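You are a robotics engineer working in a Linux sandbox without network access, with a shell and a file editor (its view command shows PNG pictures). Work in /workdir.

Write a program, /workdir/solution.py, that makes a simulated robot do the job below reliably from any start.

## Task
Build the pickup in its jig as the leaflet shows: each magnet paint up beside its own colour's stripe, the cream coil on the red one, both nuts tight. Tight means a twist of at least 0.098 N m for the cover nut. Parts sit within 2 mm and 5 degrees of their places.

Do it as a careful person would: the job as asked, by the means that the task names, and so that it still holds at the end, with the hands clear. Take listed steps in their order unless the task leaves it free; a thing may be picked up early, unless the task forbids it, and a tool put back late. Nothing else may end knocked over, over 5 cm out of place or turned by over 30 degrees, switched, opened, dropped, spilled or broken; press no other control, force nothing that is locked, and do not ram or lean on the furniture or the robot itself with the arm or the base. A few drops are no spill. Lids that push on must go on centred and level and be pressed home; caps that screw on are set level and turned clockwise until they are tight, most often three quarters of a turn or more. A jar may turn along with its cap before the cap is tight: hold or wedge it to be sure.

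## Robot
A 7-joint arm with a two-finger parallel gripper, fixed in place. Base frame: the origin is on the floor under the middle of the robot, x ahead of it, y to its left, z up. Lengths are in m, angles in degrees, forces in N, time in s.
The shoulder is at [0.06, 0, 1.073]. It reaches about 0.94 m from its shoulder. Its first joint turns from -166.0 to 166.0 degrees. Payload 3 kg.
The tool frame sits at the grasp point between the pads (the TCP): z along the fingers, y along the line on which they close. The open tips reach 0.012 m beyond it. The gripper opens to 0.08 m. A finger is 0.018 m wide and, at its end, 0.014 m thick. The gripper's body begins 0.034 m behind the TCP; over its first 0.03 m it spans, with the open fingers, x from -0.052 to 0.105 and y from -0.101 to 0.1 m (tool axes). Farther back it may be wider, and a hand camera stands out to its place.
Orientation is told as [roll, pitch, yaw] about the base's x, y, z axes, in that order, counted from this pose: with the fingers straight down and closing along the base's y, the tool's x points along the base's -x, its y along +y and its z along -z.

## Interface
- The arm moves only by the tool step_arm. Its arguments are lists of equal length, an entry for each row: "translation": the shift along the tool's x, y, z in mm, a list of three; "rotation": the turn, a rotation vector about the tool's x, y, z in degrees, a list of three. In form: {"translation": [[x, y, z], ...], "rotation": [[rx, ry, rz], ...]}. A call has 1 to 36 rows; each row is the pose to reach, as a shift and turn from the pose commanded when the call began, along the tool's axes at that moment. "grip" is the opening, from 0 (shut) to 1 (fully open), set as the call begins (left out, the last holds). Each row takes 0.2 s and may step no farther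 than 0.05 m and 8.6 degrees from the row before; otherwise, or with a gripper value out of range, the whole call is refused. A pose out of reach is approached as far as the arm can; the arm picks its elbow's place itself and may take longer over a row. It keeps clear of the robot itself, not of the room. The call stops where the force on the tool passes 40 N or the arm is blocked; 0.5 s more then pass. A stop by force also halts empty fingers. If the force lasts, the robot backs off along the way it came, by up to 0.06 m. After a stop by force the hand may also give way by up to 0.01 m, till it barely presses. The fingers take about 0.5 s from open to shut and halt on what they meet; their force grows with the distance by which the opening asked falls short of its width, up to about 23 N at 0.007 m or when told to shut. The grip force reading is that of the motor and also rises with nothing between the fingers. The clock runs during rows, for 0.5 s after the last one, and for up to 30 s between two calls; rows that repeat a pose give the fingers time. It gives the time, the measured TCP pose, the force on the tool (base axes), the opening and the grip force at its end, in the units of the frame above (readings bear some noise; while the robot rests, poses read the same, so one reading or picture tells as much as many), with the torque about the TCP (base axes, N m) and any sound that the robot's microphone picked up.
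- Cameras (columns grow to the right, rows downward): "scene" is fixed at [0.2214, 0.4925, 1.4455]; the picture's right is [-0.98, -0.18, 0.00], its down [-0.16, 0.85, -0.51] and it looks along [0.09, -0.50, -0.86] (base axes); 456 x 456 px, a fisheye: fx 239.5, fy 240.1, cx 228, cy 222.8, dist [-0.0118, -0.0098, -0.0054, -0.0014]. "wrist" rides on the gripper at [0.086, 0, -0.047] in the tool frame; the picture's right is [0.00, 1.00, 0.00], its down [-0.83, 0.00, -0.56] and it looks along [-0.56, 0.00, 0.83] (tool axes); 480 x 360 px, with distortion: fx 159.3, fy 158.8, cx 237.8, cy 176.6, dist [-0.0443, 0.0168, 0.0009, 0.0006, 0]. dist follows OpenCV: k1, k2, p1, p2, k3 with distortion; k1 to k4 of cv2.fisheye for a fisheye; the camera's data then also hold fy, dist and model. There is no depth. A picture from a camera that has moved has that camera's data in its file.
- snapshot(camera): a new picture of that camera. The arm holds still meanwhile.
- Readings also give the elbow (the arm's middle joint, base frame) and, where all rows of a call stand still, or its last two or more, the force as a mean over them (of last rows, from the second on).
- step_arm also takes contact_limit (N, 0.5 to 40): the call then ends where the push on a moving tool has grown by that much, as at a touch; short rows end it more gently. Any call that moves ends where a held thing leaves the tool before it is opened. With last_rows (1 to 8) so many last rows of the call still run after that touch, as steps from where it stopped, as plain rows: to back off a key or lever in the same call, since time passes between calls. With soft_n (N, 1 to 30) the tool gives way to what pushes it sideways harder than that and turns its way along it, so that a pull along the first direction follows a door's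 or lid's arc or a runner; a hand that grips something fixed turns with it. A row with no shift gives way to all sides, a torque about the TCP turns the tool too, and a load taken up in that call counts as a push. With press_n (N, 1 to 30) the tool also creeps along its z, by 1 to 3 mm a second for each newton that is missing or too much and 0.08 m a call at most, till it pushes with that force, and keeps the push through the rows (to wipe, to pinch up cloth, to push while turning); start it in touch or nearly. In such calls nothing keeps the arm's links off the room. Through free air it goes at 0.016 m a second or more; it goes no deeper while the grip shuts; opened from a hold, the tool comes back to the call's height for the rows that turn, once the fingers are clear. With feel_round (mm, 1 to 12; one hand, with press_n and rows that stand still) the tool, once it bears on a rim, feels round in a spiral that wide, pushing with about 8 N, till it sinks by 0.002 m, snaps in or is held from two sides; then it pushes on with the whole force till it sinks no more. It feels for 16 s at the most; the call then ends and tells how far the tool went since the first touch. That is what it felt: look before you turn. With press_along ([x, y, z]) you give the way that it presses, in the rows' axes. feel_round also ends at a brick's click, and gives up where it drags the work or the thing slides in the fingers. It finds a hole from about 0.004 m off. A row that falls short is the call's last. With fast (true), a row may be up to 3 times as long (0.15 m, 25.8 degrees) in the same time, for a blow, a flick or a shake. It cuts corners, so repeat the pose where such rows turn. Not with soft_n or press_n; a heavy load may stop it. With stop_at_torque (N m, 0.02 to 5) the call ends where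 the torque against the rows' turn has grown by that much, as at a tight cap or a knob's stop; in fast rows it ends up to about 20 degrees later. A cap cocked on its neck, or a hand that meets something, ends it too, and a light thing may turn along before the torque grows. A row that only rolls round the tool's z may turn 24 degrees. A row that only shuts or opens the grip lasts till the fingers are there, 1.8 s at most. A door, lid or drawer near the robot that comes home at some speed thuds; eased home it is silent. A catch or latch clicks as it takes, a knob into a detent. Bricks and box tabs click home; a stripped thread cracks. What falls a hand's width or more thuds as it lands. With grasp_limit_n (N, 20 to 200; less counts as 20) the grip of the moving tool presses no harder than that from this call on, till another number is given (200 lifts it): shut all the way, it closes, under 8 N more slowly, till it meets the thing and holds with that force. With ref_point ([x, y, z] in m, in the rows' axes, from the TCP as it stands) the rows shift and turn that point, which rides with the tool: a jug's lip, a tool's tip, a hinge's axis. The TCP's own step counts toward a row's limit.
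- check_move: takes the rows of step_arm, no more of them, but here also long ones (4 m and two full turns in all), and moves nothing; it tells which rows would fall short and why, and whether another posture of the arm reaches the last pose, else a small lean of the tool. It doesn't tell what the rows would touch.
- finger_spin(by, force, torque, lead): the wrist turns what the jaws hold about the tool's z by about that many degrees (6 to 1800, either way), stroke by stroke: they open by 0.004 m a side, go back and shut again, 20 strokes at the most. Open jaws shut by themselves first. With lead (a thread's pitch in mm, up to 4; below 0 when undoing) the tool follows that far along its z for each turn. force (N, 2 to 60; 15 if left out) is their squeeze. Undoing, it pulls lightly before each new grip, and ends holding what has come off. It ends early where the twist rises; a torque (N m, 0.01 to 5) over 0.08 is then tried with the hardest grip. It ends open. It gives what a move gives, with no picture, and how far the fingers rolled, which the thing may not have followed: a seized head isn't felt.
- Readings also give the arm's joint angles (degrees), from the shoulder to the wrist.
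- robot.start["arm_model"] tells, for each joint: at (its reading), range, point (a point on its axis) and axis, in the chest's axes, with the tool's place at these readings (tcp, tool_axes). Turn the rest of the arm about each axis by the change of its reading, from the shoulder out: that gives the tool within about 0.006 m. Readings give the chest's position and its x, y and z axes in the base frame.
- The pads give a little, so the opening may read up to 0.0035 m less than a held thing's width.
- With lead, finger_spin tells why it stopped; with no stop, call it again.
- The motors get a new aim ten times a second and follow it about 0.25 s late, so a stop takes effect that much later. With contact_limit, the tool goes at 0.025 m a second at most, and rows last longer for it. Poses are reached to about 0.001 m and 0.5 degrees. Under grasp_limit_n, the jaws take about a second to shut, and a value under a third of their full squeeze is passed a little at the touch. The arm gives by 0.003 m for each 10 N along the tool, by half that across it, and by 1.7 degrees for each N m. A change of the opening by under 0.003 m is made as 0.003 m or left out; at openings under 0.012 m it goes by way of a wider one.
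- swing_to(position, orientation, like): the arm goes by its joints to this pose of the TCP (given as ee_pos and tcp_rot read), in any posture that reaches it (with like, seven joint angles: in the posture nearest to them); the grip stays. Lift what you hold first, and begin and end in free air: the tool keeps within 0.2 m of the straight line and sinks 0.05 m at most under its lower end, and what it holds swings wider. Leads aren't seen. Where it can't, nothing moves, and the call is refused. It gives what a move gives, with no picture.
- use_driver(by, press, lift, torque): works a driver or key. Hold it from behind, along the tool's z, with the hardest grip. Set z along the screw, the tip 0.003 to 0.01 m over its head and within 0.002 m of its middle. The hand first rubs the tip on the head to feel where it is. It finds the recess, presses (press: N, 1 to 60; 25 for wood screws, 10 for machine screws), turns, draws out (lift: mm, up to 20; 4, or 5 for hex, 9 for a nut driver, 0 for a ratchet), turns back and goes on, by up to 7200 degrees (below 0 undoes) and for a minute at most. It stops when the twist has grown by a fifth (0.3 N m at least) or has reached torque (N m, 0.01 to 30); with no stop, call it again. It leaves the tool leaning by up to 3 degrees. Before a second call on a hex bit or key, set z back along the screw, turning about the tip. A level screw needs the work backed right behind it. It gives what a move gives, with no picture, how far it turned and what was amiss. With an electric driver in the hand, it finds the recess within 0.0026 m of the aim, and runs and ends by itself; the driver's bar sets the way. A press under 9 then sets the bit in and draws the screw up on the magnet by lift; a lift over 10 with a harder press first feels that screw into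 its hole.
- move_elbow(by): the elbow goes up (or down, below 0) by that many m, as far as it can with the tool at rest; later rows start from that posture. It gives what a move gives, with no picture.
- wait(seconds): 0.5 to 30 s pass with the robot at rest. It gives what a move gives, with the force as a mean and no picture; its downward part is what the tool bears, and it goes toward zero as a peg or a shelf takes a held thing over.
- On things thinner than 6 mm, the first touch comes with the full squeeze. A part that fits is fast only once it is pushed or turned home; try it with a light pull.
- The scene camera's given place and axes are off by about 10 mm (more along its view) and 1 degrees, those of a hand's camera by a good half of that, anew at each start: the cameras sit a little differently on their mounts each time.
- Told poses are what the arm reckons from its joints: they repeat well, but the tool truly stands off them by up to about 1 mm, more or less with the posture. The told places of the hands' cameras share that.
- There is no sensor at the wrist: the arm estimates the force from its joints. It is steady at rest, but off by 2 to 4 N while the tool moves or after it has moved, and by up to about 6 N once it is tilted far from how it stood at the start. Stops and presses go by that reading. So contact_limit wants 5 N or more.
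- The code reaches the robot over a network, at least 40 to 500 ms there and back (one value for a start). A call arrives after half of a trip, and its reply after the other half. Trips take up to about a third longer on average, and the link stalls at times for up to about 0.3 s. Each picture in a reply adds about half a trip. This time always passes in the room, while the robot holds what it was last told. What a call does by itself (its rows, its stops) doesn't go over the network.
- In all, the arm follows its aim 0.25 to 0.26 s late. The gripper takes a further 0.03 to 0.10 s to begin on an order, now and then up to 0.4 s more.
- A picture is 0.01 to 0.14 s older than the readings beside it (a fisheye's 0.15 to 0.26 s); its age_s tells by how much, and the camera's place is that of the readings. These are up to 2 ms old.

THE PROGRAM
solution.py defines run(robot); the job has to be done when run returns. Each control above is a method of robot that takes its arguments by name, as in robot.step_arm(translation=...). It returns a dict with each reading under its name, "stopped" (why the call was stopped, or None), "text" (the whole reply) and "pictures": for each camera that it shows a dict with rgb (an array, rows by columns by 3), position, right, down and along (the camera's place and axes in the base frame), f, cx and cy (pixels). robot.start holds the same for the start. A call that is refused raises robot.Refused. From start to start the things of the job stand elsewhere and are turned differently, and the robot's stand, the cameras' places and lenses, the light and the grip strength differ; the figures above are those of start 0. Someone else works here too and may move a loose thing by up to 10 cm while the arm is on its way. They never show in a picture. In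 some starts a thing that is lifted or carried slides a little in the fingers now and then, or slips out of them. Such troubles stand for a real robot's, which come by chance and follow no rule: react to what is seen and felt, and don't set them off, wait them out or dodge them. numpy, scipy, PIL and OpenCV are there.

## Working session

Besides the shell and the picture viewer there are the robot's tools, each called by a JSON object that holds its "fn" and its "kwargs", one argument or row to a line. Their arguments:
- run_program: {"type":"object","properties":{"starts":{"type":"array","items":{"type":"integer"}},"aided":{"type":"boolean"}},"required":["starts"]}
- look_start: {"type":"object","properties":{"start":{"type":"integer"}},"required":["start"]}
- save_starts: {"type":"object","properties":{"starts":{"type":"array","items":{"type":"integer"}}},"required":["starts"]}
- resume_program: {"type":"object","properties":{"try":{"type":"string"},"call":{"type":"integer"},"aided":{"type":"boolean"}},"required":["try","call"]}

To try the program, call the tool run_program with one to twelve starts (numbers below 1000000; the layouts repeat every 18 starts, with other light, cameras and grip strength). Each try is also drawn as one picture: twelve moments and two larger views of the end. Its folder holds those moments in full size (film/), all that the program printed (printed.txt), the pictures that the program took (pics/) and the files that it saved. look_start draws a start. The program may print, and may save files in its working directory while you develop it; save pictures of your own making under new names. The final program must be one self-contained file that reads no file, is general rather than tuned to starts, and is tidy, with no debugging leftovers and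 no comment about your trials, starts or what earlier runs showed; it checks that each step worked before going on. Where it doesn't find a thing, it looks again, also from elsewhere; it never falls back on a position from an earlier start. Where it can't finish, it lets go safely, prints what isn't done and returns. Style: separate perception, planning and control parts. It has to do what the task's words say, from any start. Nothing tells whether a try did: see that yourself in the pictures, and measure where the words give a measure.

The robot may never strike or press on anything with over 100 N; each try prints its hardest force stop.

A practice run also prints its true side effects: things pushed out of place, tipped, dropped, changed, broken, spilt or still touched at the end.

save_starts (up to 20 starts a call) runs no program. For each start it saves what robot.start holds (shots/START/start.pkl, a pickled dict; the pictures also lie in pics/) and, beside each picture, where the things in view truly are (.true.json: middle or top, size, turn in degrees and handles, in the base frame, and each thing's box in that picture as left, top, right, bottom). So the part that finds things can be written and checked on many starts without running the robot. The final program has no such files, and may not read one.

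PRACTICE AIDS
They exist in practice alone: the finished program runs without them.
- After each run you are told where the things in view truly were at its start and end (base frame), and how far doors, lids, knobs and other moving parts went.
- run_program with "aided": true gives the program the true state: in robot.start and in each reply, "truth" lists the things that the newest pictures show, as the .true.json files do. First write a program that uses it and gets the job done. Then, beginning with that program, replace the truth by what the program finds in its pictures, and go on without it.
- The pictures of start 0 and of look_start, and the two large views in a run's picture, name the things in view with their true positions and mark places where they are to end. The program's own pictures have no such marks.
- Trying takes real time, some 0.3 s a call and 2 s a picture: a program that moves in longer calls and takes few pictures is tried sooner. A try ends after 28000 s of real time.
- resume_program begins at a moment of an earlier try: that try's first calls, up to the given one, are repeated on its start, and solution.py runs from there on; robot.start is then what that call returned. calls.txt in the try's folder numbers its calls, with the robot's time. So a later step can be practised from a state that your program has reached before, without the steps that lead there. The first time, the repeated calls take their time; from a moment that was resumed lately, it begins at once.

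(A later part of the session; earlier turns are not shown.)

```bash
cd /workdir && cat src/p8_arm.py && cat dbg.py && cat bld.sh mk.sh ed.py lg.py
```

```text
# ======================================================================================
# Control: the arm
# ======================================================================================

class Setback(Exception):
    """A step didn't go as planned; the message tells what was seen or felt."""


class Arm:
    """Moves the tool through poses given in the frame that the hand camera's readings define."""

    def __init__(self, robot):
        self.robot = robot
        self.reply = robot.start
        self.mount = np.zeros(7)
        self.aim = self.reading()
        self.offset = View(robot.start["pictures"]["wrist"]).tool.p - self.aim.p

    def reading(self):
        return Pose(np.array(self.reply["ee_pos"], float), turn("xyz", self.reply["tcp_rot"]) @ FINGERS_DOWN)

    @property
    def pose(self):
        """Where the tool is told to be."""
        return self.aim.shifted(self.offset)

    @property
    def gap(self):
        """The fingers' opening in mm."""
        return self.reply["finger_gap"] / MM

    def snapshot(self, camera="wrist"):
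        picture = self.robot.snapshot(camera=camera)["pictures"][camera]
        return View(picture, self.mount, self.gap * MM) if camera == "wrist" else View(picture)

    def look(self):
        """A picture from rest in free air; it also tells how far the tool stands off its aim."""
        view = self.snapshot()
        error = view.tool.p - self.pose.p
        self.offset = self.offset + error * max(0.5, 1 - 0.6 * MM / (np.linalg.norm(error) + 1e-9))
        return view

    def follow(self, poses, **options):
        """Runs one row for each pose; False if the arm stopped on the way or fell short."""
        for first in range(0, len(poses), 36):
            aims = [pose.shifted(-self.offset) for pose in poses[first:first + 36]]
            rows = [self.aim.inverse() @ aim for aim in aims]
            self.reply = self.robot.step_arm(
                translation=[(row.p / MM).tolist() for row in rows],
                rotation=[Rotation.from_matrix(row.R).as_rotvec(degrees=True).tolist() for row in rows], **options)
            reached = self.reading()
            if self.reply["stopped"] or np.linalg.norm(reached.p - aims[-1].p) > 8 * MM or reached.angle_to(aims[-1]) > 3:
                self.aim = reached
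                return False
            self.aim = aims[-1]
        return True

    def go(self, poses, **options):
        if not self.follow(poses + poses[-1:], **options):
            raise Setback(self.reply["stopped"] or "the arm fell short of its aim")

    def move(self, target, step=0.03, **options):
        self.go(line(self.pose, target, step), **options)

    def set_gap(self, gap):
        self.follow([self.pose] * 3, grip=min(1.0, gap * MM / FULL_GAP))

    def lower(self, target, limit=8):
        """Goes slowly down to the target or to a touch, and gives the view from where it ends."""
        above = target.at_height(self.pose.p[2])
        if not self.follow(line(self.pose, above) + line(above, target, 3 * MM) + [target], contact_limit=limit):
            self.aim = target.shifted(-self.offset).at_height(self.aim.p[2])
        return self.snapshot()

    def feel_in(self):
        """Feels round with what the fingers hold till it sinks into or onto its place; gives the view from there."""
        self.follow([self.pose] * 3, press_n=6, feel_round=3)
        self.aim = self.reading()
        return self.snapshot()

    def screw(self, torque):
        """Turns the nut between the fingers down its stud; True once it bears the torque."""
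        for _ in range(5):
            self.reply = self.robot.finger_spin(by=720, force=15, torque=torque, lead=0.7)
            self.aim = self.reading()
            if "rose to the torque" in self.reply["text"]:
                return True
            if self.reply["stopped"] or "hold nothing" in self.reply["text"]:
                break
        return False

    def swing(self, pose, joints):
        """Goes by the joints to a pose, in the posture nearest to `joints`; False where there is no such way."""
        angles = Rotation.from_matrix(pose.R @ FINGERS_DOWN).as_euler("xyz", degrees=True)
        try:
            self.reply = self.robot.swing_to(position=pose.p.tolist(), orientation=angles.tolist(),
                                             like=[float(angle) for angle in joints])
        except self.robot.Refused:
            return False
        self.aim = self.reading()
        return not self.reply["stopped"]

    def pose_at(self, joints):
        model = self.robot.start["arm_model"]
        pose = Pose(np.array(model["tcp"], float), np.array(model["tool_axes"], float).T)
        for at, point, axis, angle in reversed(list(zip(model["at"], model["point"], model["axis"], joints))):
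            spin = Rotation.from_rotvec(np.array(axis) / np.linalg.norm(axis) * (angle - at), degrees=True).as_matrix()
            pose = Pose(np.array(point) - spin @ point, spin) @ pose
        return pose.lifted(SHOULDER[2])

    def reach_out(self, target):
        """Takes the working posture, elbow up, at a pose high over the bench; if need be by way of standing tall."""
        way = bearing(target.p - SHOULDER)
        posture = np.array([way, 0, 0, 125, 0, 60, 0])
        if self.swing(target, posture):
            return
        folded = np.array(self.reply["joint angles"], float)
        postures = [folded, np.r_[folded[:3], 50, folded[4:]], np.array([way, -10, 0, 50, 0, 90, 0]), posture]
        for (before, after), share in product(zip(postures, postures[1:]), (1 / 3, 2 / 3, 1)):
            joints = before + (after - before) * share
            self.swing(self.pose_at(joints), joints)
        if not self.swing(target, posture):
            raise Setback("the arm finds no way over the bench")



# ---------------- development only
import pickle, time, traceback, functools
LOG=[]; EVENTS=[]; STACK=[]
NAME={BASEPLATE:'baseplate',RED_MAGNET:'red magnet',BLUE_MAGNET:'blue magnet',CREAM_COIL:'cream coil',BLACK_COIL:'black coil',COVER:'pickup cover',REST:'magnet rest',HOLDER:'pole holder',NUT:'cover nut',POLE:'pole piece',LYING_POLE:'pole piece'}
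class Tap:
    def __init__(s,robot): s.r=robot; s.start=robot.start; s.Refused=robot.Refused; s.last=robot.start; s.n=0
    def __getattr__(s,name):
        f=getattr(s.r,name)
        def g(**kw):
            r=f(**kw)
            if name!='check_move': s.n+=1
            if name=='snapshot':
                p=dict(r['pictures'][kw['camera']]); j=JOB[0]
                ok,p['rgb']=cv2.imencode('.png',p['rgb'])
                p.update(tag='/'.join(STACK),truth=r.get('truth'),gap=s.last['finger_gap'],call=s.n,time=s.last['time_s'],aim=(j.arm.pose.p,j.arm.pose.R),load=j.load and (j.load.kind.name,j.load.pose.p,j.load.pose.R),step=len(j.built),joints=s.last['joint angles']); LOG.append(p)
                if j.load and p['truth']: inhand(j,View(r['pictures']['wrist'],j.arm.mount),p['truth'])
            elif 'ee_pos' in r:
                s.last=r
                extra=[l[:200] for l in r['text'].split('\n') if not l.startswith(('time_s','ee_pos','tcp_rot','ft_force','wrist_t','finger_gap','grip_f','joint a','elbow','chest','truth','stopped in row','joints allow','mean','ft_')) and l.strip()]
                if r['stopped'] or extra: say('  !',name,(r['stopped'] or '')[:70],'F',r['ft_force'],'gap',r['finger_gap'],extra)
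            return r
        return g
JOB=[None]
import builtins
TRACE=open('trace.txt','w')
def say(*a): builtins.print(f'[{TAP[0].n}|{len(LOG)-1}]'+' '*len(STACK),*a,file=TRACE,flush=True)
NOTES=[]
def print(*a): say(*a); NOTES.append(' '.join(map(str,a)))
TAP=[None]
def middle(pose,kind): return pose.at([0,0,kind.size[2]*MM/2])
def nearest(kind,p,truth):
    c=[t for t in truth or [] if t['name']==NAME[kind]]
    return min(c,key=lambda t:np.linalg.norm(np.array(t['centre'])-p)) if c else None
def inhand(j,view,truth):
    w=view.tool@j.load.pose; t=nearest(j.load.kind,middle(w,j.load.kind),truth)
    if t: say('  held',j.load.kind.name,(view.tool.R.T@(t['centre']-middle(w,j.load.kind))*1000).round(1),'tilt',t['tilt'],'vs',round(w.tilt),'' if j.load.kind.small else 'yaw %.0f'%wrap(t['yaw']-w.yaw))
def traced(cls,name):
    f=getattr(cls,name)
    @functools.wraps(f)
    def g(*a,**k):
        d=[x.kind.name+(str((JOB[0].jig.local(x.pose.p)*1000).round())+'b%.2f'%x.belief if isinstance(x,Thing) else str(x.at)) for x in a if isinstance(x,(Thing,Seat))]
        if name not in('settle','lower','inspect','take','withdraw','look'): say(name,*d)
        STACK.append(name)
        try: r=f(*a,**k)
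        finally: STACK.pop()
        if name in('lower',): say(name,'off',((r.tool.p-a[1].p)*1000).round(2))
        if name=='take': say('  gap',a[0].arm.gap,'grasp',(a[2].p*1000).round(1),'tilt',round(a[2].tilt))
        if name=='look_over_bench':
            j=a[0]; say([(t.kind.name[:5],*map(int,(j.jig.local(t.pose.p)*1000).round()),round(t.belief,2)) for t in j.survey.loose])
            EVENTS.append(('survey',len(LOG),j.survey.ground.astype(np.float32),j.survey.front,[(t.kind.name,t.pose.p,t.pose.R,t.belief) for t in j.survey.things]))
        if name=='measure_jig': j=a[0]; say('jig',j.jig.p,j.jig.yaw,j.arm.mount); EVENTS.append(('jig',j.arm.mount,j.jig.p,j.jig.yaw))
        return r
    setattr(cls,name,g)
for n in 'measure_jig look_over_bench inspect visit take pick set_down move_aside make_room slide fetch insert check recover withdraw'.split(): traced(Job,n)
for n in 'feel_in lower screw'.split(): traced(Arm,n)
_recognise=recognise
def recognise(thing,views):
    pose,shown=_recognise(thing,views)
    t=nearest(thing.kind,middle(pose,thing.kind),LOG[-1]['truth'])
    say('  seen',thing.kind.name,len(views),'shown %.2f'%shown,'moved',((pose.p-thing.pose.p)[:2]*1000).round(1),'%.1f'%wrap(pose.yaw-thing.pose.yaw),*(('| true',((t['centre']-middle(pose,thing.kind))*1000).round(1),'' if thing.kind.round else round(wrap(t['yaw']-pose.yaw),1),'tilt',t['tilt']) if t else ()))
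    EVENTS.append(('seen',len(LOG),len(views),thing.kind.name,thing.pose.p,thing.pose.R,pose.p,pose.R,shown,'/'.join(STACK),t))
    return pose,shown
def run(robot):
    np.set_printoptions(suppress=True, precision=4, linewidth=200)
    TAP[0]=Tap(robot); JOB[0]=Job(TAP[0])
    try: JOB[0].run()
    except Exception: traceback.print_exc(file=TRACE); NOTES.append('CRASH')
    finally:
        pickle.dump((LOG,EVENTS),open('log.pkl','wb'))
        from collections import Counter
        builtins.print([f'{v}x {k[:70]}' for k,v in Counter(NOTES).items()])
        builtins.print('END todo',len(JOB[0].todo),'calls',TAP[0].n,'pics',len(LOG),'t',TAP[0].last['time_s'])
#!/bin/sh
cd /workdir; sh mk.sh; cat m.py dbg.py "$@" > solution.py
#!/bin/sh
cd /workdir; cat src/p[0-9]_*.py > m.py
def sub(p,*pairs):
    p='/workdir/'+(p if p=='dbg.py' else 'src/'+p); s=open(p).read()
    for a,b in zip(pairs[::2],pairs[1::2]):
        assert a in s,(p,a); s=s.replace(a,b)
    open(p,'w').write(s)
import pickle,glob,sys,time
import numpy as np, cv2
from PIL import Image
import m
from m import *
np.set_printoptions(suppress=True,precision=3,linewidth=200)
KINDS={k.name:k for k in vars(m).values() if isinstance(k,Kind)}
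NAME={BASEPLATE:'baseplate',RED_MAGNET:'red magnet',BLUE_MAGNET:'blue magnet',CREAM_COIL:'cream coil',BLACK_COIL:'black coil',COVER:'pickup cover',REST:'magnet rest',HOLDER:'pole holder',NUT:'cover nut',POLE:'pole piece',LYING_POLE:'pole piece'}
class Run:
    def __init__(s,n,start=None):
        s.dir=sorted(glob.glob(f'/workdir/runs/{n:03d}_start{"*" if start is None else start}'))[0] if isinstance(n,int) else n
        s.log,s.ev=pickle.load(open(s.dir+'/log.pkl','rb'))
        j=[e for e in s.ev if e[0]=='jig']
        s.mount,s.jig=(j[-1][1],Pose.level(j[-1][2],j[-1][3])) if j else (np.zeros(7),None)
    def view(s,i):
        p=dict(s.log[i]); p['rgb']=cv2.imdecode(p['rgb'],1)
        return View(p,s.mount,p['gap']) if p['model']!='fisheye' else View(p)
    def load(s,i):
        l=s.log[i]['load']; return l and Thing(KINDS[l[0]],Pose(l[1],l[2]))
    def seen(s):
        for e in s.ev:
            if e[0]=='seen': yield dict(i=e[1]-1,n=e[2],kind=KINDS[e[3]],before=Pose(e[4],e[5]),pose=Pose(e[6],e[7]),shown=e[8],tag=e[9],truth=e[10])
def crop(view,p,half=24,zoom=6,marks=(),gain=1.0,label=None):
    c=np.round(view.project(np.array(p))).astype(int)
    M=np.array([[zoom,0,zoom*(half-c[0])+zoom/2-.5],[0,zoom,zoom*(half-c[1])+zoom/2-.5]],float)
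    im=cv2.warpAffine(np.clip(view.rgb*gain,0,255).astype(np.uint8),M,(2*half*zoom,)*2,flags=cv2.INTER_CUBIC)
    for pts,col in marks:
        for q in view.project(np.array(pts)).reshape(-1,2): cv2.circle(im,tuple(np.round(M[:,:2]@q+M[:,2]).astype(int)),1,col,-1)
    im=np.ascontiguousarray(im[::-1,::-1])
    if label is not None: cv2.putText(im,str(label),(3,14),0,0.45,(255,255,0),1)
    return im
def sheet(ims,cols,path='/workdir/v/a.png'):
    ims=list(ims)
    while len(ims)%cols: ims.append(ims[0]*0)
    Image.fromarray(np.vstack([np.hstack(ims[i:i+cols]) for i in range(0,len(ims),cols)])).save(path)
```

```bash
cd /workdir && cat src/p7_plan.py
```

```text
# ======================================================================================
# Planning: the leaflet's steps, and how the parts are held (mm)
# ======================================================================================

@dataclass(frozen=True, eq=False)
class Seat:
    """One part's place in the pickup, and the way in."""
    kind: Kind
    at: tuple        # in the jig's frame
    tip: float       # the fingertips over the part's underside
    hover: float     # the part over its place for the last look
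    release: float   # the part over its place as the fingers open; a neighbour may keep them from going lower
    opening: float   # of the fingers as they let go


BUILD = [
    Seat(BASEPLATE, (0, 0, 0), 7, 9, -0.5, 64),
    Seat(RED_MAGNET, (0, -ROW_Y, 2), 1.5, 18, -0.5, 28),
    Seat(BLUE_MAGNET, (0, ROW_Y, 2), 2.5, 18, 4.3, 28),
    Seat(BLACK_COIL, (0, ROW_Y, 8), 7, 12, -0.5, 28),
    Seat(CREAM_COIL, (0, -ROW_Y, 8), 10.5, 18, 4.3, 28),
    *[Seat(POLE, (x, y, 8), 13, 23, 8, 15) for x in HOLE_XS for y in (ROW_Y, -ROW_Y)],
    Seat(COVER, (0, 0, 8.5), 7, 22, -1, 68),
    *[Seat(NUT, (x, 0, 25), 4, 16, 0, 26) for x in STUD_XS],
]


@dataclass(frozen=True)
class Handling:
    width: float     # between the pads
    opening: float   # of the fingers on the way down
    tips: tuple      # heights of the fingertips over the underside, best first
    fitting: list    # places of the fingers (x, y, yaw) from which the part can go into its seat
    spare: list      # further ones, good for moving it


def along(*offsets):
    return [(x, 0, yaw) for x in offsets for yaw in (0, 180)]


def around(*offsets):
    return [(*(offset * heading(yaw))[:2], yaw) for offset in offsets for yaw in range(0, 360, 15)]


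HANDLING = {
    BASEPLATE: Handling(52.6, 66, (7, 10.5), along(-26, 26), along(-38, 38)),
    **dict.fromkeys(MAGNETS, Handling(22, 31, (1.5,), along(0), along(-13, 13))),
    **dict.fromkeys(COILS, Handling(22.4, 33, (7, 10.5), along(0), along(-18, 18))),
    COVER: Handling(57.6, 70, (7, 13.4), along(0), along(-20, 20)),
    POLE: Handling(9.5, 21, (13,), around(0), around(-4, 4)),
    LYING_POLE: Handling(9.5, 19, (1.8,), [], along(0, -5, 5)),
    NUT: Handling(15, 26, (4,), around(0), around(-4, 4)),
    REST: Handling(8, 20, (8,), [], [(x, y, yaw) for x in (-29, 29) for y in (-46, -30, 0, 30, 46) for yaw in (90, 270)]),
}

# A lying pole is taken with the tool leaning one way and stood up with it leaning the other.
SCOOP_LEAN, STAND_LEAN = 40, -50
SCOOP_AT = np.array([7.8, 0.0, 16.4]) * MM


# ======================================================================================
# Planning: reach and room
# ======================================================================================

def wrist_turn(tool):
    """The tool's heading from the line out of the shoulder, unwrapped as the wrist's range has it."""
    return wrap(tool.yaw - bearing(tool.p - SHOULDER) - 45) + 45


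def reach_left(tool):
    """How much farther the arm could stretch with the tool at this pose."""
    wrist, axis = tool.p - SHOULDER, tool.R[:, 2]
    return 0.719 - np.hypot(wrist @ axis - 0.207, np.linalg.norm(np.cross(wrist, axis)) - 0.088)


def strain(tool):
    """The cost of a pose to the arm; infinite where it can't be taken."""
    if reach_left(tool) < 4 * MM or not -108 < wrist_turn(tool) < 198:
        return np.inf
    return 0.3 * ((wrist_turn(tool) - 45) / 150) ** 2 + np.exp(-reach_left(tool) / (8 * MM))


def line(start, end, step=0.03):
    """Poses from just after `start` to `end`, each within a row's limits of the one before."""
    swing = Rotation.from_matrix(start.R.T @ end.R).as_rotvec()
    count = int(np.ceil(max(np.linalg.norm(end.p - start.p) / step, start.angle_to(end) / 7.5, 1e-6)))
    return [Pose(start.p + (end.p - start.p) * k / count, start.R @ Rotation.from_rotvec(swing * k / count).as_matrix())
            for k in range(1, count + 1)]


class Hand:
    """The room that the hand takes: its body, the fingers' sweep from `width` to `opening` (mm), and its load."""

    def __init__(self, opening, width=None, load=None):
        inner, outer = (opening if width is None else width) / 2, opening / 2
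        boxes = [((-35, -105, -250), (35, 105, -31)), ((-55, -53, -250), (108, 53, -31))]
        for side, (half, thickness, end) in product((-1, 1), ((9, 14, TIP / MM), (10, 19, 2), (12, 28, -8))):
            low, high = sorted((side * inner, side * (outer + thickness)))
            boxes.append(((-half, low, -250), (half, high, end)))
        self.low, self.high = np.array(boxes, float).transpose(1, 0, 2) * MM
        self.corners = np.array([(x, y, high[2]) for low, high in zip(self.low, self.high)
                                 for x in (low[0], high[0]) for y in (low[1], high[1])])
        self.load = load

    def gaps(self, tool, points):
        """The distance from each box to the nearest of the points."""
        local = tool.local(points)[:, None]
        gaps = np.linalg.norm(local - np.clip(local, self.low, self.high), axis=2).min(0, initial=1.0)
        if self.load:
            local = (tool @ self.load.pose).local(points)
            far = np.array([self.load.kind.size[0] / 2, self.load.kind.size[1] / 2, 250]) * MM
            beyond = local - np.clip(local, far * (-1, -1, 0), far)
            gaps = np.append(gaps, np.linalg.norm(beyond, axis=1).min(initial=1.0))
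        return gaps


class Planner:
    """Chooses grasps, viewpoints, free spots and routes on a surveyed bench."""

    def __init__(self, survey):
        self.survey = survey
        self.bench = survey.sheet.frame

    def obstacles(self, but=(), near=None):
        points = np.vstack([self.survey.clutter] + [thing.pose.at(thing.kind.tops)
                                                    for thing in self.survey.things if thing not in but])
        return points if near is None else points[np.linalg.norm((points - near)[:, :2], axis=1) < 0.21]

    def crowding(self, tool, hand, points, least=1 * MM):
        """The cost of the hand's nearness to the points; infinite where it comes nearer than `least` to them or the bench."""
        corners = tool.at(hand.corners)
        if (corners[self.survey.depth(corners) > 0, 2] < BENCH_Z + least).any():
            return np.inf
        lowest = min(corners[:, 2].min(), (tool @ hand.load.pose).p[2] if hand.load else np.inf)
        near = (points[:, 2] > lowest - 0.015) & (np.abs(points - tool.p)[:, :2].max(1) < 0.16)
        gaps = hand.gaps(tool, points[near])
        return np.exp(-gaps / (3 * MM)).sum() if gaps.min() >= least else np.inf

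    def cheapest(self, options, hand, points, least=1 * MM):
        """The best tool pose of options [(cost, pose)], or None."""
        best, best_cost = None, np.inf
        for cost, tool in sorted(((cost + strain(tool), tool) for cost, tool in options), key=lambda option: option[0]):
            if cost < best_cost and (cost := cost + self.crowding(tool, hand, points, least)) < best_cost:
                best, best_cost = tool, cost
        return best

    def best_grasp(self, thing, options, but=()):
        """The best of the options, as the tool's pose in the thing's frame; None if there is no room or reach."""
        handling = HANDLING[thing.kind]
        tool = self.cheapest([(cost, thing.pose @ grasp) for cost, grasp in options],
                             Hand(handling.opening, handling.width), self.obstacles([thing, *but], thing.pose.p))
        return tool and thing.pose.inverse() @ tool

    @staticmethod
    def grasp_at(handle, tip, pitch=0.0, roll=0.0):
        x, y, yaw = handle
        axes = turn("z", yaw) @ FINGERS_DOWN @ turn("yx", (pitch, roll))
        return Pose(np.array([x, y, tip]) * MM - TIP * axes[:, 2], axes)

    def fitting_grasp(self, thing, seat, place):
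        """A level grasp from which the thing can go straight to its place."""
        grasps = [self.grasp_at(handle, seat.tip) for handle in HANDLING[thing.kind].fitting]
        return self.best_grasp(thing, [(strain(self.tool_at(place, seat.kind, grasp)), grasp) for grasp in grasps])

    def any_grasp(self, thing, but=()):
        """A grasp that is good for moving the thing; the tool leans if it must."""
        handling = HANDLING[thing.kind]
        rolls = (0, -6, 6, -12, 12) if thing.kind in MAGNETS else (0,)
        options = []
        for handle, tip, pitch, roll in product(handling.fitting + handling.spare, handling.tips, range(-30, 43, 6), rolls):
            cost = 0.3 * (handle in handling.spare) + (tip != handling.tips[0]) + abs(pitch) / 15 + abs(roll) / 6
            tip = max(tip, 1.8 + 9 * abs(np.sin(np.radians(pitch))) * (thing.kind not in MAGNETS))
            options.append((cost, self.grasp_at(handle, tip, pitch, roll)))
        return self.best_grasp(thing, options, but)

    def scoop(self, pole):
        """The leaning grasp from which a lying pole can be stood up."""
        return self.best_grasp(pole, [(0, Pose.level([0, 0, 0], yaw) @ Pose.tool(SCOOP_AT, 0, SCOOP_LEAN)) for yaw in (0, 180)])

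    def blocker(self, thing):
        """A loose part without which the thing could be grasped."""
        near = [other for other in self.survey.loose if other is not thing and other.kind is not REST
                and flat_distance(other.pose.p, thing.pose.p) < 0.15]
        near.sort(key=lambda other: flat_distance(other.pose.p, thing.pose.p))
        return near[0] if near and self.any_grasp(thing, but=near) else None

    def tool_at(self, place, kind, grasp):
        """The tool's pose that puts a part, so grasped, in its place."""
        if kind.round:
            turns = [self.bench.yaw + 180 - (place @ grasp).yaw]
        else:
            turns = [0] if kind in COILS else [0, 180]
        return min((place @ Pose.level([0, 0, 0], yaw) @ grasp for yaw in turns), key=strain)

    def viewpoint(self, thing, yaw):
        """A tool pose from which the camera looks down on the thing from close by."""
        top, options = thing.pose.at_height(thing.top).p, []
        for spin, ahead, height in product(range(-180, 180, 30), np.arange(-0.1, 0.12, 0.03), (0.045, 0.07, 0.1, 0.14)):
            tool = Pose.tool(top + ahead * heading(yaw + spin) + height * UP, yaw + spin)
            options.append((abs(spin) / 120 + 20 * abs(0.05 - ahead) + 15 * height, tool))
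        return self.cheapest(options, Hand(FULL_GAP / MM), self.obstacles(near=top), least=10 * MM)

    def above(self, tool, hand, least):
        """The tool lifted by `least`, or by as much more as the hand needs to be clear."""
        points = self.obstacles(near=tool.p)
        poses = [tool.lifted(by) for by in np.arange(least, 0.3, 0.004)]
        return next((pose for pose in poses if self.crowding(pose, hand, points, 5 * MM) < np.inf), poses[-1])

    def free_spots(self, kind, near, yaws):
        """Poses on the bare bench with room round a part, the handiest first."""
        tree = KDTree(self.obstacles()[:, :2])
        rim = kind.tops[::max(1, len(kind.tops) // 60)]
        spots = []
        for x, y, yaw in product(np.arange(-0.36, 0.34, 0.015), np.arange(-0.21, 0.12, 0.015), yaws):
            spot = self.bench @ Pose.level([x, y, 0], yaw)
            if self.survey.depth(spot.p) > 0.04 and flat_distance(spot.p, SHOULDER) < 0.74:
                room = tree.query(spot.at(rim)[:, :2], distance_upper_bound=0.05)[0].min()
                if room > 0.015:
                    spots.append((flat_distance(spot.p, near) - 15 * min(room, 0.045), spot))
        return [spot for _, spot in sorted(spots, key=lambda entry: entry[0])]

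    def put_down(self, load, near, suits=lambda thing: True):
        """The tool's pose that sets the load down where it has room, and if possible where it `suits` what follows."""
        handling, points, grasp = HANDLING[load.kind], self.obstacles(), load.pose.inverse()
        hand = Hand(handling.opening, handling.width)
        yaws = range(0, 360, 90)
        fallback = None
        for spot in self.free_spots(load.kind, near, yaws)[:200]:
            tool = spot @ grasp
            if strain(tool) < 0.4 and self.crowding(tool.lifted(0.012), hand, points, 6 * MM) < np.inf:
                if suits(Thing(load.kind, spot)):
                    return tool
                fallback = fallback or tool
        return fallback

    def stand_up(self, load, near):
        """The tool's pose that stands a scooped pole by the front edge, with the camera hanging over that edge."""
        front, options = self.survey.sheet.y[self.survey.front], []
        for x in np.arange(-0.4, 0.36, 0.02):
            tool = Pose.tool(np.zeros(3), self.bench.yaw + 90, STAND_LEAN)
            foot = (tool @ load.pose).at(np.array([(-10, 0, 4.75), (10, 0, 4.75)]) * MM)
            tool = tool.shifted(self.bench.at([x, front + 0.048, 0]) - foot[foot[:, 2].argmin()])
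            options.append((flat_distance(tool.p, near) + 10 * max(0.0, 0.5 - flat_distance(tool.p, SHOULDER)), tool))
        return self.cheapest(options, Hand(40, 0), self.obstacles(), least=1 * MM)

    def slide(self, rest):
        """Where the rest can be slid to bring its magnets nearer."""
        riders = [thing for thing in self.survey.loose if thing.kind in MAGNETS and thing.pose.p[2] > BENCH_Z]
        tree = KDTree(self.obstacles([rest, *riders])[:, :2])
        for distance, veer in product((0.065, 0.05, 0.035), (0, -20, 20, -40, 40)):
            shift = distance * heading(bearing(SHOULDER - rest.pose.p) + veer)
            if all(tree.query((rest.pose.at(REST.tops) + share * shift)[:, :2])[0].min() > 5 * MM for share in (0.5, 1)):
                return rest.pose.shifted(shift)
        return None

    def route(self, start, end, hand):
        """The lowest way between two poses that keeps clear of everything; None if there is none."""
        spin = wrist_turn(end) - wrist_turn(start) + wrap(bearing(end.p - SHOULDER) - bearing(start.p - SHOULDER))
        unspun = Pose(end.p, turn("z", -spin) @ end.R)
        count = int(np.ceil(max(np.linalg.norm(end.p - start.p) / 0.015, (abs(spin) + start.angle_to(unspun)) / 4, 1)))
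        lean = Rotation.from_matrix(start.R.T @ unspun.R).as_rotvec()
        points = self.obstacles()
        for height in np.arange(min(start.p[2], end.p[2]), BENCH_Z + 0.4, 0.008):
            first, last = (pose.at_height(max(height, pose.p[2])) for pose in (start, end))
            way = [Pose(first.p + (last.p - first.p) * share,
                        turn("z", spin * share) @ start.R @ Rotation.from_rotvec(lean * share).as_matrix())
                   for share in np.linspace(0, 1, count + 1)]
            if all(self.crowding(pose, hand, points, 10 * MM) < np.inf for pose in way):
                return line(start, first) + way[:-1:2] + [last] + line(last, end)
        return None
```

```bash
cd /workdir && cat src/p1_camera.py src/p2_view.py src/p3_edges.py
```

```text
"""Builds the five-string pickup in its jig, following the leaflet.

The file has four parts: geometry of the work, perception, planning and control.
Lengths are in metres and angles in degrees, in the robot's base frame unless stated.
"""
from dataclasses import dataclass, field, replace
from functools import cache, cached_property
from itertools import product

import cv2
import numpy as np
from scipy import ndimage
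from scipy.optimize import least_squares
from scipy.spatial import KDTree
from scipy.spatial.transform import Rotation

MM = 0.001
UP = np.array([0.0, 0.0, 1.0])
BENCH_Z = 0.74
SHOULDER = np.array([0.06, 0.0, 1.073])

# The hand: nominal camera mount (columns: right, down, along) and fingers, in the tool frame.
CAMERA_AT = np.array([0.086, 0.0, -0.047])
CAMERA_AXES = Rotation.from_euler("y", -34.15, degrees=True).as_matrix() @ np.array(
    [[0.0, -1.0, 0.0], [1.0, 0.0, 0.0], [0.0, 0.0, 1.0]])
FINGERS_DOWN = np.diag([-1.0, 1.0, -1.0])
TIP = 12.3 * MM
FULL_GAP = 0.08


def turn(axis, degrees):
    return Rotation.from_euler(axis, degrees, degrees=True).as_matrix()


def wrap(angle, period=360.0):
    return (angle + period / 2) % period - period / 2


def heading(yaw):
    return np.array([np.cos(np.radians(yaw)), np.sin(np.radians(yaw)), 0.0])


def bearing(vector):
    return float(np.degrees(np.arctan2(vector[1], vector[0])))


def flat_distance(a, b):
    return float(np.hypot(a[0] - b[0], a[1] - b[1]))


@dataclass(frozen=True)
class Pose:
    """A rigid placement: origin p and axes R."""
    p: np.ndarray
    R: np.ndarray = field(default_factory=lambda: np.eye(3))

    @staticmethod
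    def level(p, yaw=0.0):
        return Pose(np.array(p, float), turn("z", yaw))

    @staticmethod
    def tool(p, yaw, lean=0.0):
        """Fingers down, the camera looking along yaw; a positive lean raises the camera's side."""
        return Pose(np.array(p, float), turn("z", yaw) @ FINGERS_DOWN @ turn("y", lean))

    def __matmul__(self, other):
        return Pose(self.p + self.R @ other.p, self.R @ other.R)

    def inverse(self):
        return Pose(-self.R.T @ self.p, self.R.T)

    def at(self, points):
        return np.asarray(points, float) @ self.R.T + self.p

    def local(self, points):
        return (np.asarray(points, float) - self.p) @ self.R

    def shifted(self, by):
        return Pose(self.p + by, self.R)

    def lifted(self, by):
        return self.shifted(by * UP)

    def at_height(self, z):
        return self.lifted(z - self.p[2])

    def angle_to(self, other):
        return float(np.degrees(Rotation.from_matrix(self.R.T @ other.R).magnitude()))

    @property
    def yaw(self):
        """Heading of the frame, read from its y axis, so that it suits parts and the tool alike."""
        return wrap(bearing(self.R[:, 1]) - 90.0)

    @property
    def tilt(self):
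        return float(np.degrees(np.arccos(min(1.0, abs(self.R[2, 2])))))


# ======================================================================================
# Perception: pictures
# ======================================================================================

class View:
    """A picture with its camera; `mount` corrects the told place (3 shifts, 3 turns, the arm's height)."""

    def __init__(self, picture, mount=np.zeros(7), gap=FULL_GAP):
        self.lens = picture
        self.gap = gap
        self.rgb = picture["rgb"].astype(np.float32)
        left, _, right = np.linalg.svd(np.array([picture[k] for k in ("right", "down", "along")], float).T)
        self.told = Pose(np.array(picture["position"], float), left @ right)
        self.remount(mount)

    def remount(self, mount):
        told = self.told.lifted(mount[6])
        self.tool = told @ Pose(CAMERA_AT, CAMERA_AXES).inverse()
        self.camera = told @ Pose(np.array(mount[:3]), Rotation.from_rotvec(mount[3:6]).as_matrix())

    def project(self, points):
        q = self.camera.local(points)
        depth = np.maximum(q[..., 2], 1e-4)
        x, y = q[..., 0] / depth, q[..., 1] / depth
        r2 = x * x + y * y
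        if self.lens["model"] == "fisheye":
            theta = np.arctan(np.sqrt(r2))
            bent = theta * (1 + sum(k * theta ** (2 * i + 2) for i, k in enumerate(self.lens["dist"])))
            x, y = (c * bent / np.sqrt(r2 + 1e-12) for c in (x, y))
        else:
            k1, k2, p1, p2, k3 = self.lens["dist"]
            radial = 1 + r2 * (k1 + r2 * (k2 + r2 * k3))
            x, y = (x * radial + 2 * p1 * x * y + p2 * (r2 + 2 * x * x),
                    y * radial + p1 * (r2 + 2 * y * y) + 2 * p2 * x * y)
        pixels = np.stack([self.lens["f"] * x + self.lens["cx"], self.lens["fy"] * y + self.lens["cy"]], -1)
        return np.clip(pixels, -5000, 5000)

    def sample(self, pixels):
        pixels = pixels.astype(np.float32)
        return cv2.remap(self.rgb, pixels[..., 0], pixels[..., 1], cv2.INTER_CUBIC, borderMode=cv2.BORDER_REPLICATE)

    @cached_property
    def bench_tint(self):
        """Tint of the bare bench, which is the bluer part of what lies before the camera."""
        middle = Pose.level(self.camera.p + 0.1 * self.camera.R[:, 2]).at_height(BENCH_Z)
        colours, seen = Sheet(middle, 0.25, 0.25, 5 * MM).lay(self)
        tints = tint_of(colours)[seen]
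        warmth = tints[:, 1] - tints[:, 2]
        return np.median(tints[warmth <= np.quantile(warmth, 0.3)], 0).astype(np.float32)

    def sees(self, points, margin=4):
        """Which points are in the picture and not behind the hand."""
        pixels = self.project(points)
        height, width = self.rgb.shape[:2]
        seen = (pixels > margin).all(-1) & (pixels[..., 0] < width - 1 - margin) & (pixels[..., 1] < height - 1 - margin)
        if self.lens["model"] == "fisheye":
            return seen & (np.hypot(pixels[..., 0] - width / 2, pixels[..., 1] - height / 2) < 0.55 * width)
        eye = self.tool.local(self.camera.p)
        ray = self.tool.local(points) - eye
        ray = np.where(np.abs(ray) < 1e-9, 1e-9, ray)
        half = self.gap / 2
        hand = [((-0.04, -0.11, -0.08), (0.024, 0.11, -0.031))]
        for side in (-1, 1):
            hand += [((-0.011, side * (half - 0.002), -0.012), (0.011, side * (half + 0.016), TIP + 0.002)),
                     ((-0.013, side * (half - 0.001), -0.04), (0.013, side * (half + 0.028), -0.006))]
        for one, other in hand:
            a, b = (np.array(one) - eye) / ray, (np.array(other) - eye) / ray
            enter, leave = np.minimum(a, b).max(-1), np.maximum(a, b).min(-1)
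            seen &= ~((enter < leave) & (enter > 0) & (enter < 1))
        return seen


def tint_of(rgb):
    """Log brightness, redness and blueness; exposure and colour cast only add constants to these."""
    red, green, blue = np.moveaxis(np.log(np.maximum(rgb, 0) + 8.0), -1, 0)
    return np.stack([(red + green + blue) / 3, red - green, blue - green], -1)


def ramp(value, low, high):
    return np.clip((value - low) / (high - low), 0.0, 1.0).astype(np.float32)


class Sheet:
    """A level grid in the plane of `frame`, on which pictures are laid out as if seen from above."""

    def __init__(self, frame, half_x, half_y, cell):
        self.frame, self.cell = frame, cell
        self.x, self.y = (np.arange(-count, count + 1) * cell
                          for count in (2 * round(half_x / cell / 2), 2 * round(half_y / cell / 2)))
        x, y = np.meshgrid(self.x, self.y)
        self.points = frame.at(np.stack([x, y, np.zeros_like(x)], -1))

    def lay(self, view, z=None):
        """The picture's colours at height z, and where it shows anything."""
        knots = self.points[::4, ::4] + (0 if z is None else z - self.frame.p[2]) * UP
        coarse = np.dstack([view.project(knots), view.sees(knots)]).astype(np.float32)
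        fine = cv2.warpAffine(coarse, 4 * np.eye(2, 3), (len(self.x), len(self.y)))
        return view.sample(fine[..., :2]), fine[..., 2] > 0.6

    def index(self, points):
        """Column and row (fractional) of points."""
        local = self.frame.local(points)
        return np.stack([(local[..., 0] - self.x[0]) / self.cell, (local[..., 1] - self.y[0]) / self.cell], -1)

    def search(self, layers, score, yaws, count=1, apart=0.05):
        """Best placements [(score, pose)] of a pattern; score(mean) rates it by means of named layers over rectangles."""
        shape = self.points.shape[:2]
        size = int(np.hypot(*shape)) + 1
        centre = np.array(shape[::-1]) / 2 - 0.5
        best, best_yaw = np.full(shape, -np.inf, np.float32), np.zeros(shape, np.float32)
        for yaw in yaws:
            spin = cv2.getRotationMatrix2D(tuple(centre), float(yaw), 1.0)
            spin[:, 2] += size / 2 - centre
            turned = {}

            def mean(layer, x, y, length, width):
                if layer not in turned:
                    turned[layer] = cv2.warpAffine(layers[layer].astype(np.float32), spin, (size, size))
                box = tuple(2 * int(side * MM / self.cell / 2) + 1 for side in (length, width))
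                shift = (-round(y * MM / self.cell), -round(x * MM / self.cell))
                return np.roll(cv2.blur(turned[layer], box), shift, (0, 1))

            rated = cv2.warpAffine(score(mean).astype(np.float32), spin, shape[::-1],
                                   flags=cv2.INTER_LINEAR | cv2.WARP_INVERSE_MAP)
            best_yaw[rated > best] = yaw
            best = np.maximum(best, rated)
        return [(value, Pose.level(self.points[spot], self.frame.yaw + best_yaw[spot]))
                for value, spot in self.peaks(best, count, apart)]

    def covered(self, pose, length, width):
        """The cells under a rectangle (mm) centred on the pose."""
        corners = np.array([(-1, -1, 0), (1, -1, 0), (1, 1, 0), (-1, 1, 0)]) * (length, width, 0) * MM / 2
        cells = np.zeros(self.points.shape[:2], np.uint8)
        outline = np.round(16 * self.index(Pose.level(pose.p, pose.yaw).at(corners))).astype(np.int32)
        return cv2.fillConvexPoly(cells, outline, 1, shift=4) > 0

    def blank(self):
        return np.zeros(self.points.shape[:2], bool)

    def shrunk(self, cells, radius):
        return cv2.erode(cells.astype(np.uint8), self.disc(radius)) > 0

    def opened(self, cells, radius):
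        """The cells without their parts that are too narrow for a disc."""
        return cv2.morphologyEx(cells.astype(np.uint8), cv2.MORPH_OPEN, self.disc(radius)) > 0

    def disc(self, radius):
        cells = 2 * round(radius / self.cell) + 1
        return cv2.getStructuringElement(cv2.MORPH_ELLIPSE, (cells, cells))

    def peaks(self, rated, count, apart):
        rated, found = rated.copy(), []
        for _ in range(count):
            spot = np.unravel_index(np.argmax(rated), rated.shape)
            found.append((float(rated[spot]), spot))
            cv2.circle(rated, (int(spot[1]), int(spot[0])), round(apart / self.cell), -1e9, -1)
        return found


# ======================================================================================
# Perception: fitting outlines to pictures
# ======================================================================================

@dataclass
class Edges:
    """Points on a thing's edges, with the way each runs and how the tint on its left differs from its right."""
    points: np.ndarray
    along: np.ndarray
    contrast: np.ndarray

    def __add__(self, other):
        return Edges(*(np.vstack(pair) for pair in zip(vars(self).values(), vars(other).values())))

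    def only(self, keep):
        return Edges(*(column[keep] for column in vars(self).values()))

    def turned_from(self, eye):
        """Which points of a counter-clockwise rim lie on the side that faces away from `eye`."""
        return (np.cross(self.along, UP) * (self.points - eye)).sum(1) > 0

    def far_side(self, eye):
        return self.only(self.turned_from(eye))

    def near_side(self, eye):
        return self.only(~self.turned_from(eye))


BRIGHTER, DARKER = np.array([1.0, 0.0, 0.0]), np.array([-1.0, 0.0, 0.0])
REDDER, BLUER = np.array([0.0, 1.0, 0.0]), np.array([0.0, -0.7, 0.7])
WARMER, YELLOWER = -BLUER, np.array([0.0, 0.0, -1.0])
EITHER = np.zeros(3)


def stroke(corners, contrast, spacing=2.5, inset=1.2):
    """Edges along a chain of corners given in mm."""
    points, along = [], []
    for a, b in zip(np.array(corners[:-1], float), np.array(corners[1:], float)):
        length = np.linalg.norm(b - a)
        for s in np.linspace(inset, length - inset, max(2, round(length / spacing))):
            points.append((a + (b - a) * s / length) * MM)
            along.append((b - a) / length)
    return Edges(np.array(points), np.array(along), np.tile(contrast, (len(points), 1)))


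def oblong(x, y, z, length, width, contrast):
    corners = [(x + i * length / 2, y + j * width / 2, z) for i, j in ((-1, -1), (1, -1), (1, 1), (-1, 1), (-1, -1))]
    return joined([stroke(corners[k:k + 2], contrast, spacing=min(3.0, (length, width)[k % 2] / 8)) for k in range(4)])


def ring(x, y, z, radius, contrast, count=24, arc=(0, 360)):
    angle = np.radians(np.linspace(*arc, count, endpoint=False) + (arc[1] - arc[0]) / count / 2)
    points = np.c_[x + radius * np.cos(angle), y + radius * np.sin(angle), np.full(count, z)] * MM
    return Edges(points, np.c_[-np.sin(angle), np.cos(angle), 0 * angle], np.tile(contrast, (count, 1)))


def flanks(x, y, low, high, radius, eye, contrast):
    """The two sides of an upright cylinder, as seen from `eye`."""
    towards = eye / MM - (x, y, 0)
    spread = np.degrees(np.arccos(radius / max(np.hypot(*towards[:2]), radius)))
    right, left = (np.array([x, y, 0]) + radius * heading(bearing(towards) + way * spread) for way in (1, -1))
    return (stroke([right + low * UP, right + high * UP], contrast, spacing=1.5)
            + stroke([left + high * UP, left + low * UP], contrast, spacing=1.5))


def joined(edges):
    return sum(edges[1:], edges[0])


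@dataclass
class Trace:
    """Where a picture shows a thing's edges: for each model point the pixel, the normal and a weight."""
    view: View
    points: np.ndarray
    pixels: np.ndarray
    normals: np.ndarray
    weights: np.ndarray

    def misfit(self, pose):
        return ((self.view.project(pose.at(self.points)) - self.pixels) * self.normals).sum(1)


def trace_edges(view, edges, pose, reach):
    """Looks across each projected edge, `reach` pixels either way, for the step of the right kind."""
    edges = edges.only(view.sees(pose.at(edges.points)))
    if not len(edges.points):
        return Trace(view, edges.points, np.zeros((0, 2)), np.zeros((0, 2)), np.zeros(0))
    pixels = view.project(pose.at(edges.points))
    tangent = view.project(pose.at(edges.points + 1e-4 * edges.along)) - pixels
    tangent /= np.linalg.norm(tangent, axis=1, keepdims=True) + 1e-12
    normals = np.c_[tangent[:, 1], -tangent[:, 0]]
    steps = np.arange(-round(4 * reach) - 8, round(4 * reach) + 9) / 4
    across = pixels[:, None] + steps[:, None] * normals[:, None]
    profile = sum(view.sample(across + k * tangent[:, None]) for k in (-1, 0, 1)) / 3
    profile = ndimage.gaussian_filter1d(profile, 2.4, axis=1)
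    slope = np.linalg.norm(np.gradient(profile, 0.25, axis=1), axis=2)
    change = (np.gradient(tint_of(profile), axis=1) * edges.contrast[:, None]).sum(2)
    crest = (slope >= np.roll(slope, 1, 1)) & (slope > np.roll(slope, -1, 1)) & (change >= 0) & (np.abs(steps) <= reach)
    merit = np.where(crest, slope * np.exp(-0.5 * (steps / reach) ** 2), 0.0)
    row, best = np.arange(len(pixels)), np.clip(merit.argmax(1), 1, len(steps) - 2)
    before, peak, after = (slope[row, best + k] for k in (-1, 0, 1))
    offset = steps[best] + np.clip((before - after) / np.minimum(before - 2 * peak + after, -1e-6), -2, 2) / 8
    return Trace(view, edges.points, pixels + offset[:, None] * normals, normals,
                 np.where(merit.max(1) > 0, peak / (peak + 4.0), 0.0))


def nudged(pose, change):
    """The pose shifted (mm) and turned (degrees) along its own axes."""
    return pose @ Pose(np.array(change[:3]) * MM, Rotation.from_rotvec(change[3:], degrees=True).as_matrix())


LYING_FLAT = (20, 20, 0, 0, 0, 20)
ANY_WAY = (10, 10, 10, 10, 10, 10)


def fit_pose(views, outline, pose, freedom=LYING_FLAT, reaches=(3.0, 2.0, 1.5)):
    """Fits `outline(eye)` to the views; freedom is the doubt on each axis. Gives the pose and the share of edges met."""
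    free = np.flatnonzero(freedom)
    doubt = np.array(freedom, float)[free]

    def posed(values):
        change = np.zeros(6)
        change[free] = values
        return nudged(pose, change)

    def traces(values, reach):
        now = posed(values)
        return [trace_edges(view, outline(now.local(view.camera.p)), now, reach) for view in views]

    values = np.zeros(len(free))
    for reach in reaches:
        found = traces(values, reach)
        values = least_squares(
            lambda v: np.concatenate([t.misfit(posed(v)) * t.weights for t in found] + [0.5 * v / doubt]),
            values, loss="cauchy", f_scale=reach / 4, diff_step=None, max_nfev=25).x
    return posed(values), share_met(views, outline, posed(values))


def share_met(views, outline, pose):
    """The share of the outline's points at which the views show an edge."""
    traces = [trace_edges(view, outline(pose.local(view.camera.p)), pose, 2.5) for view in views]
    met = np.concatenate([(np.abs(trace.misfit(pose)) < 0.8) & (trace.weights > 0.25) for trace in traces])
    return float(met.sum() / max(len(met), 12))
```

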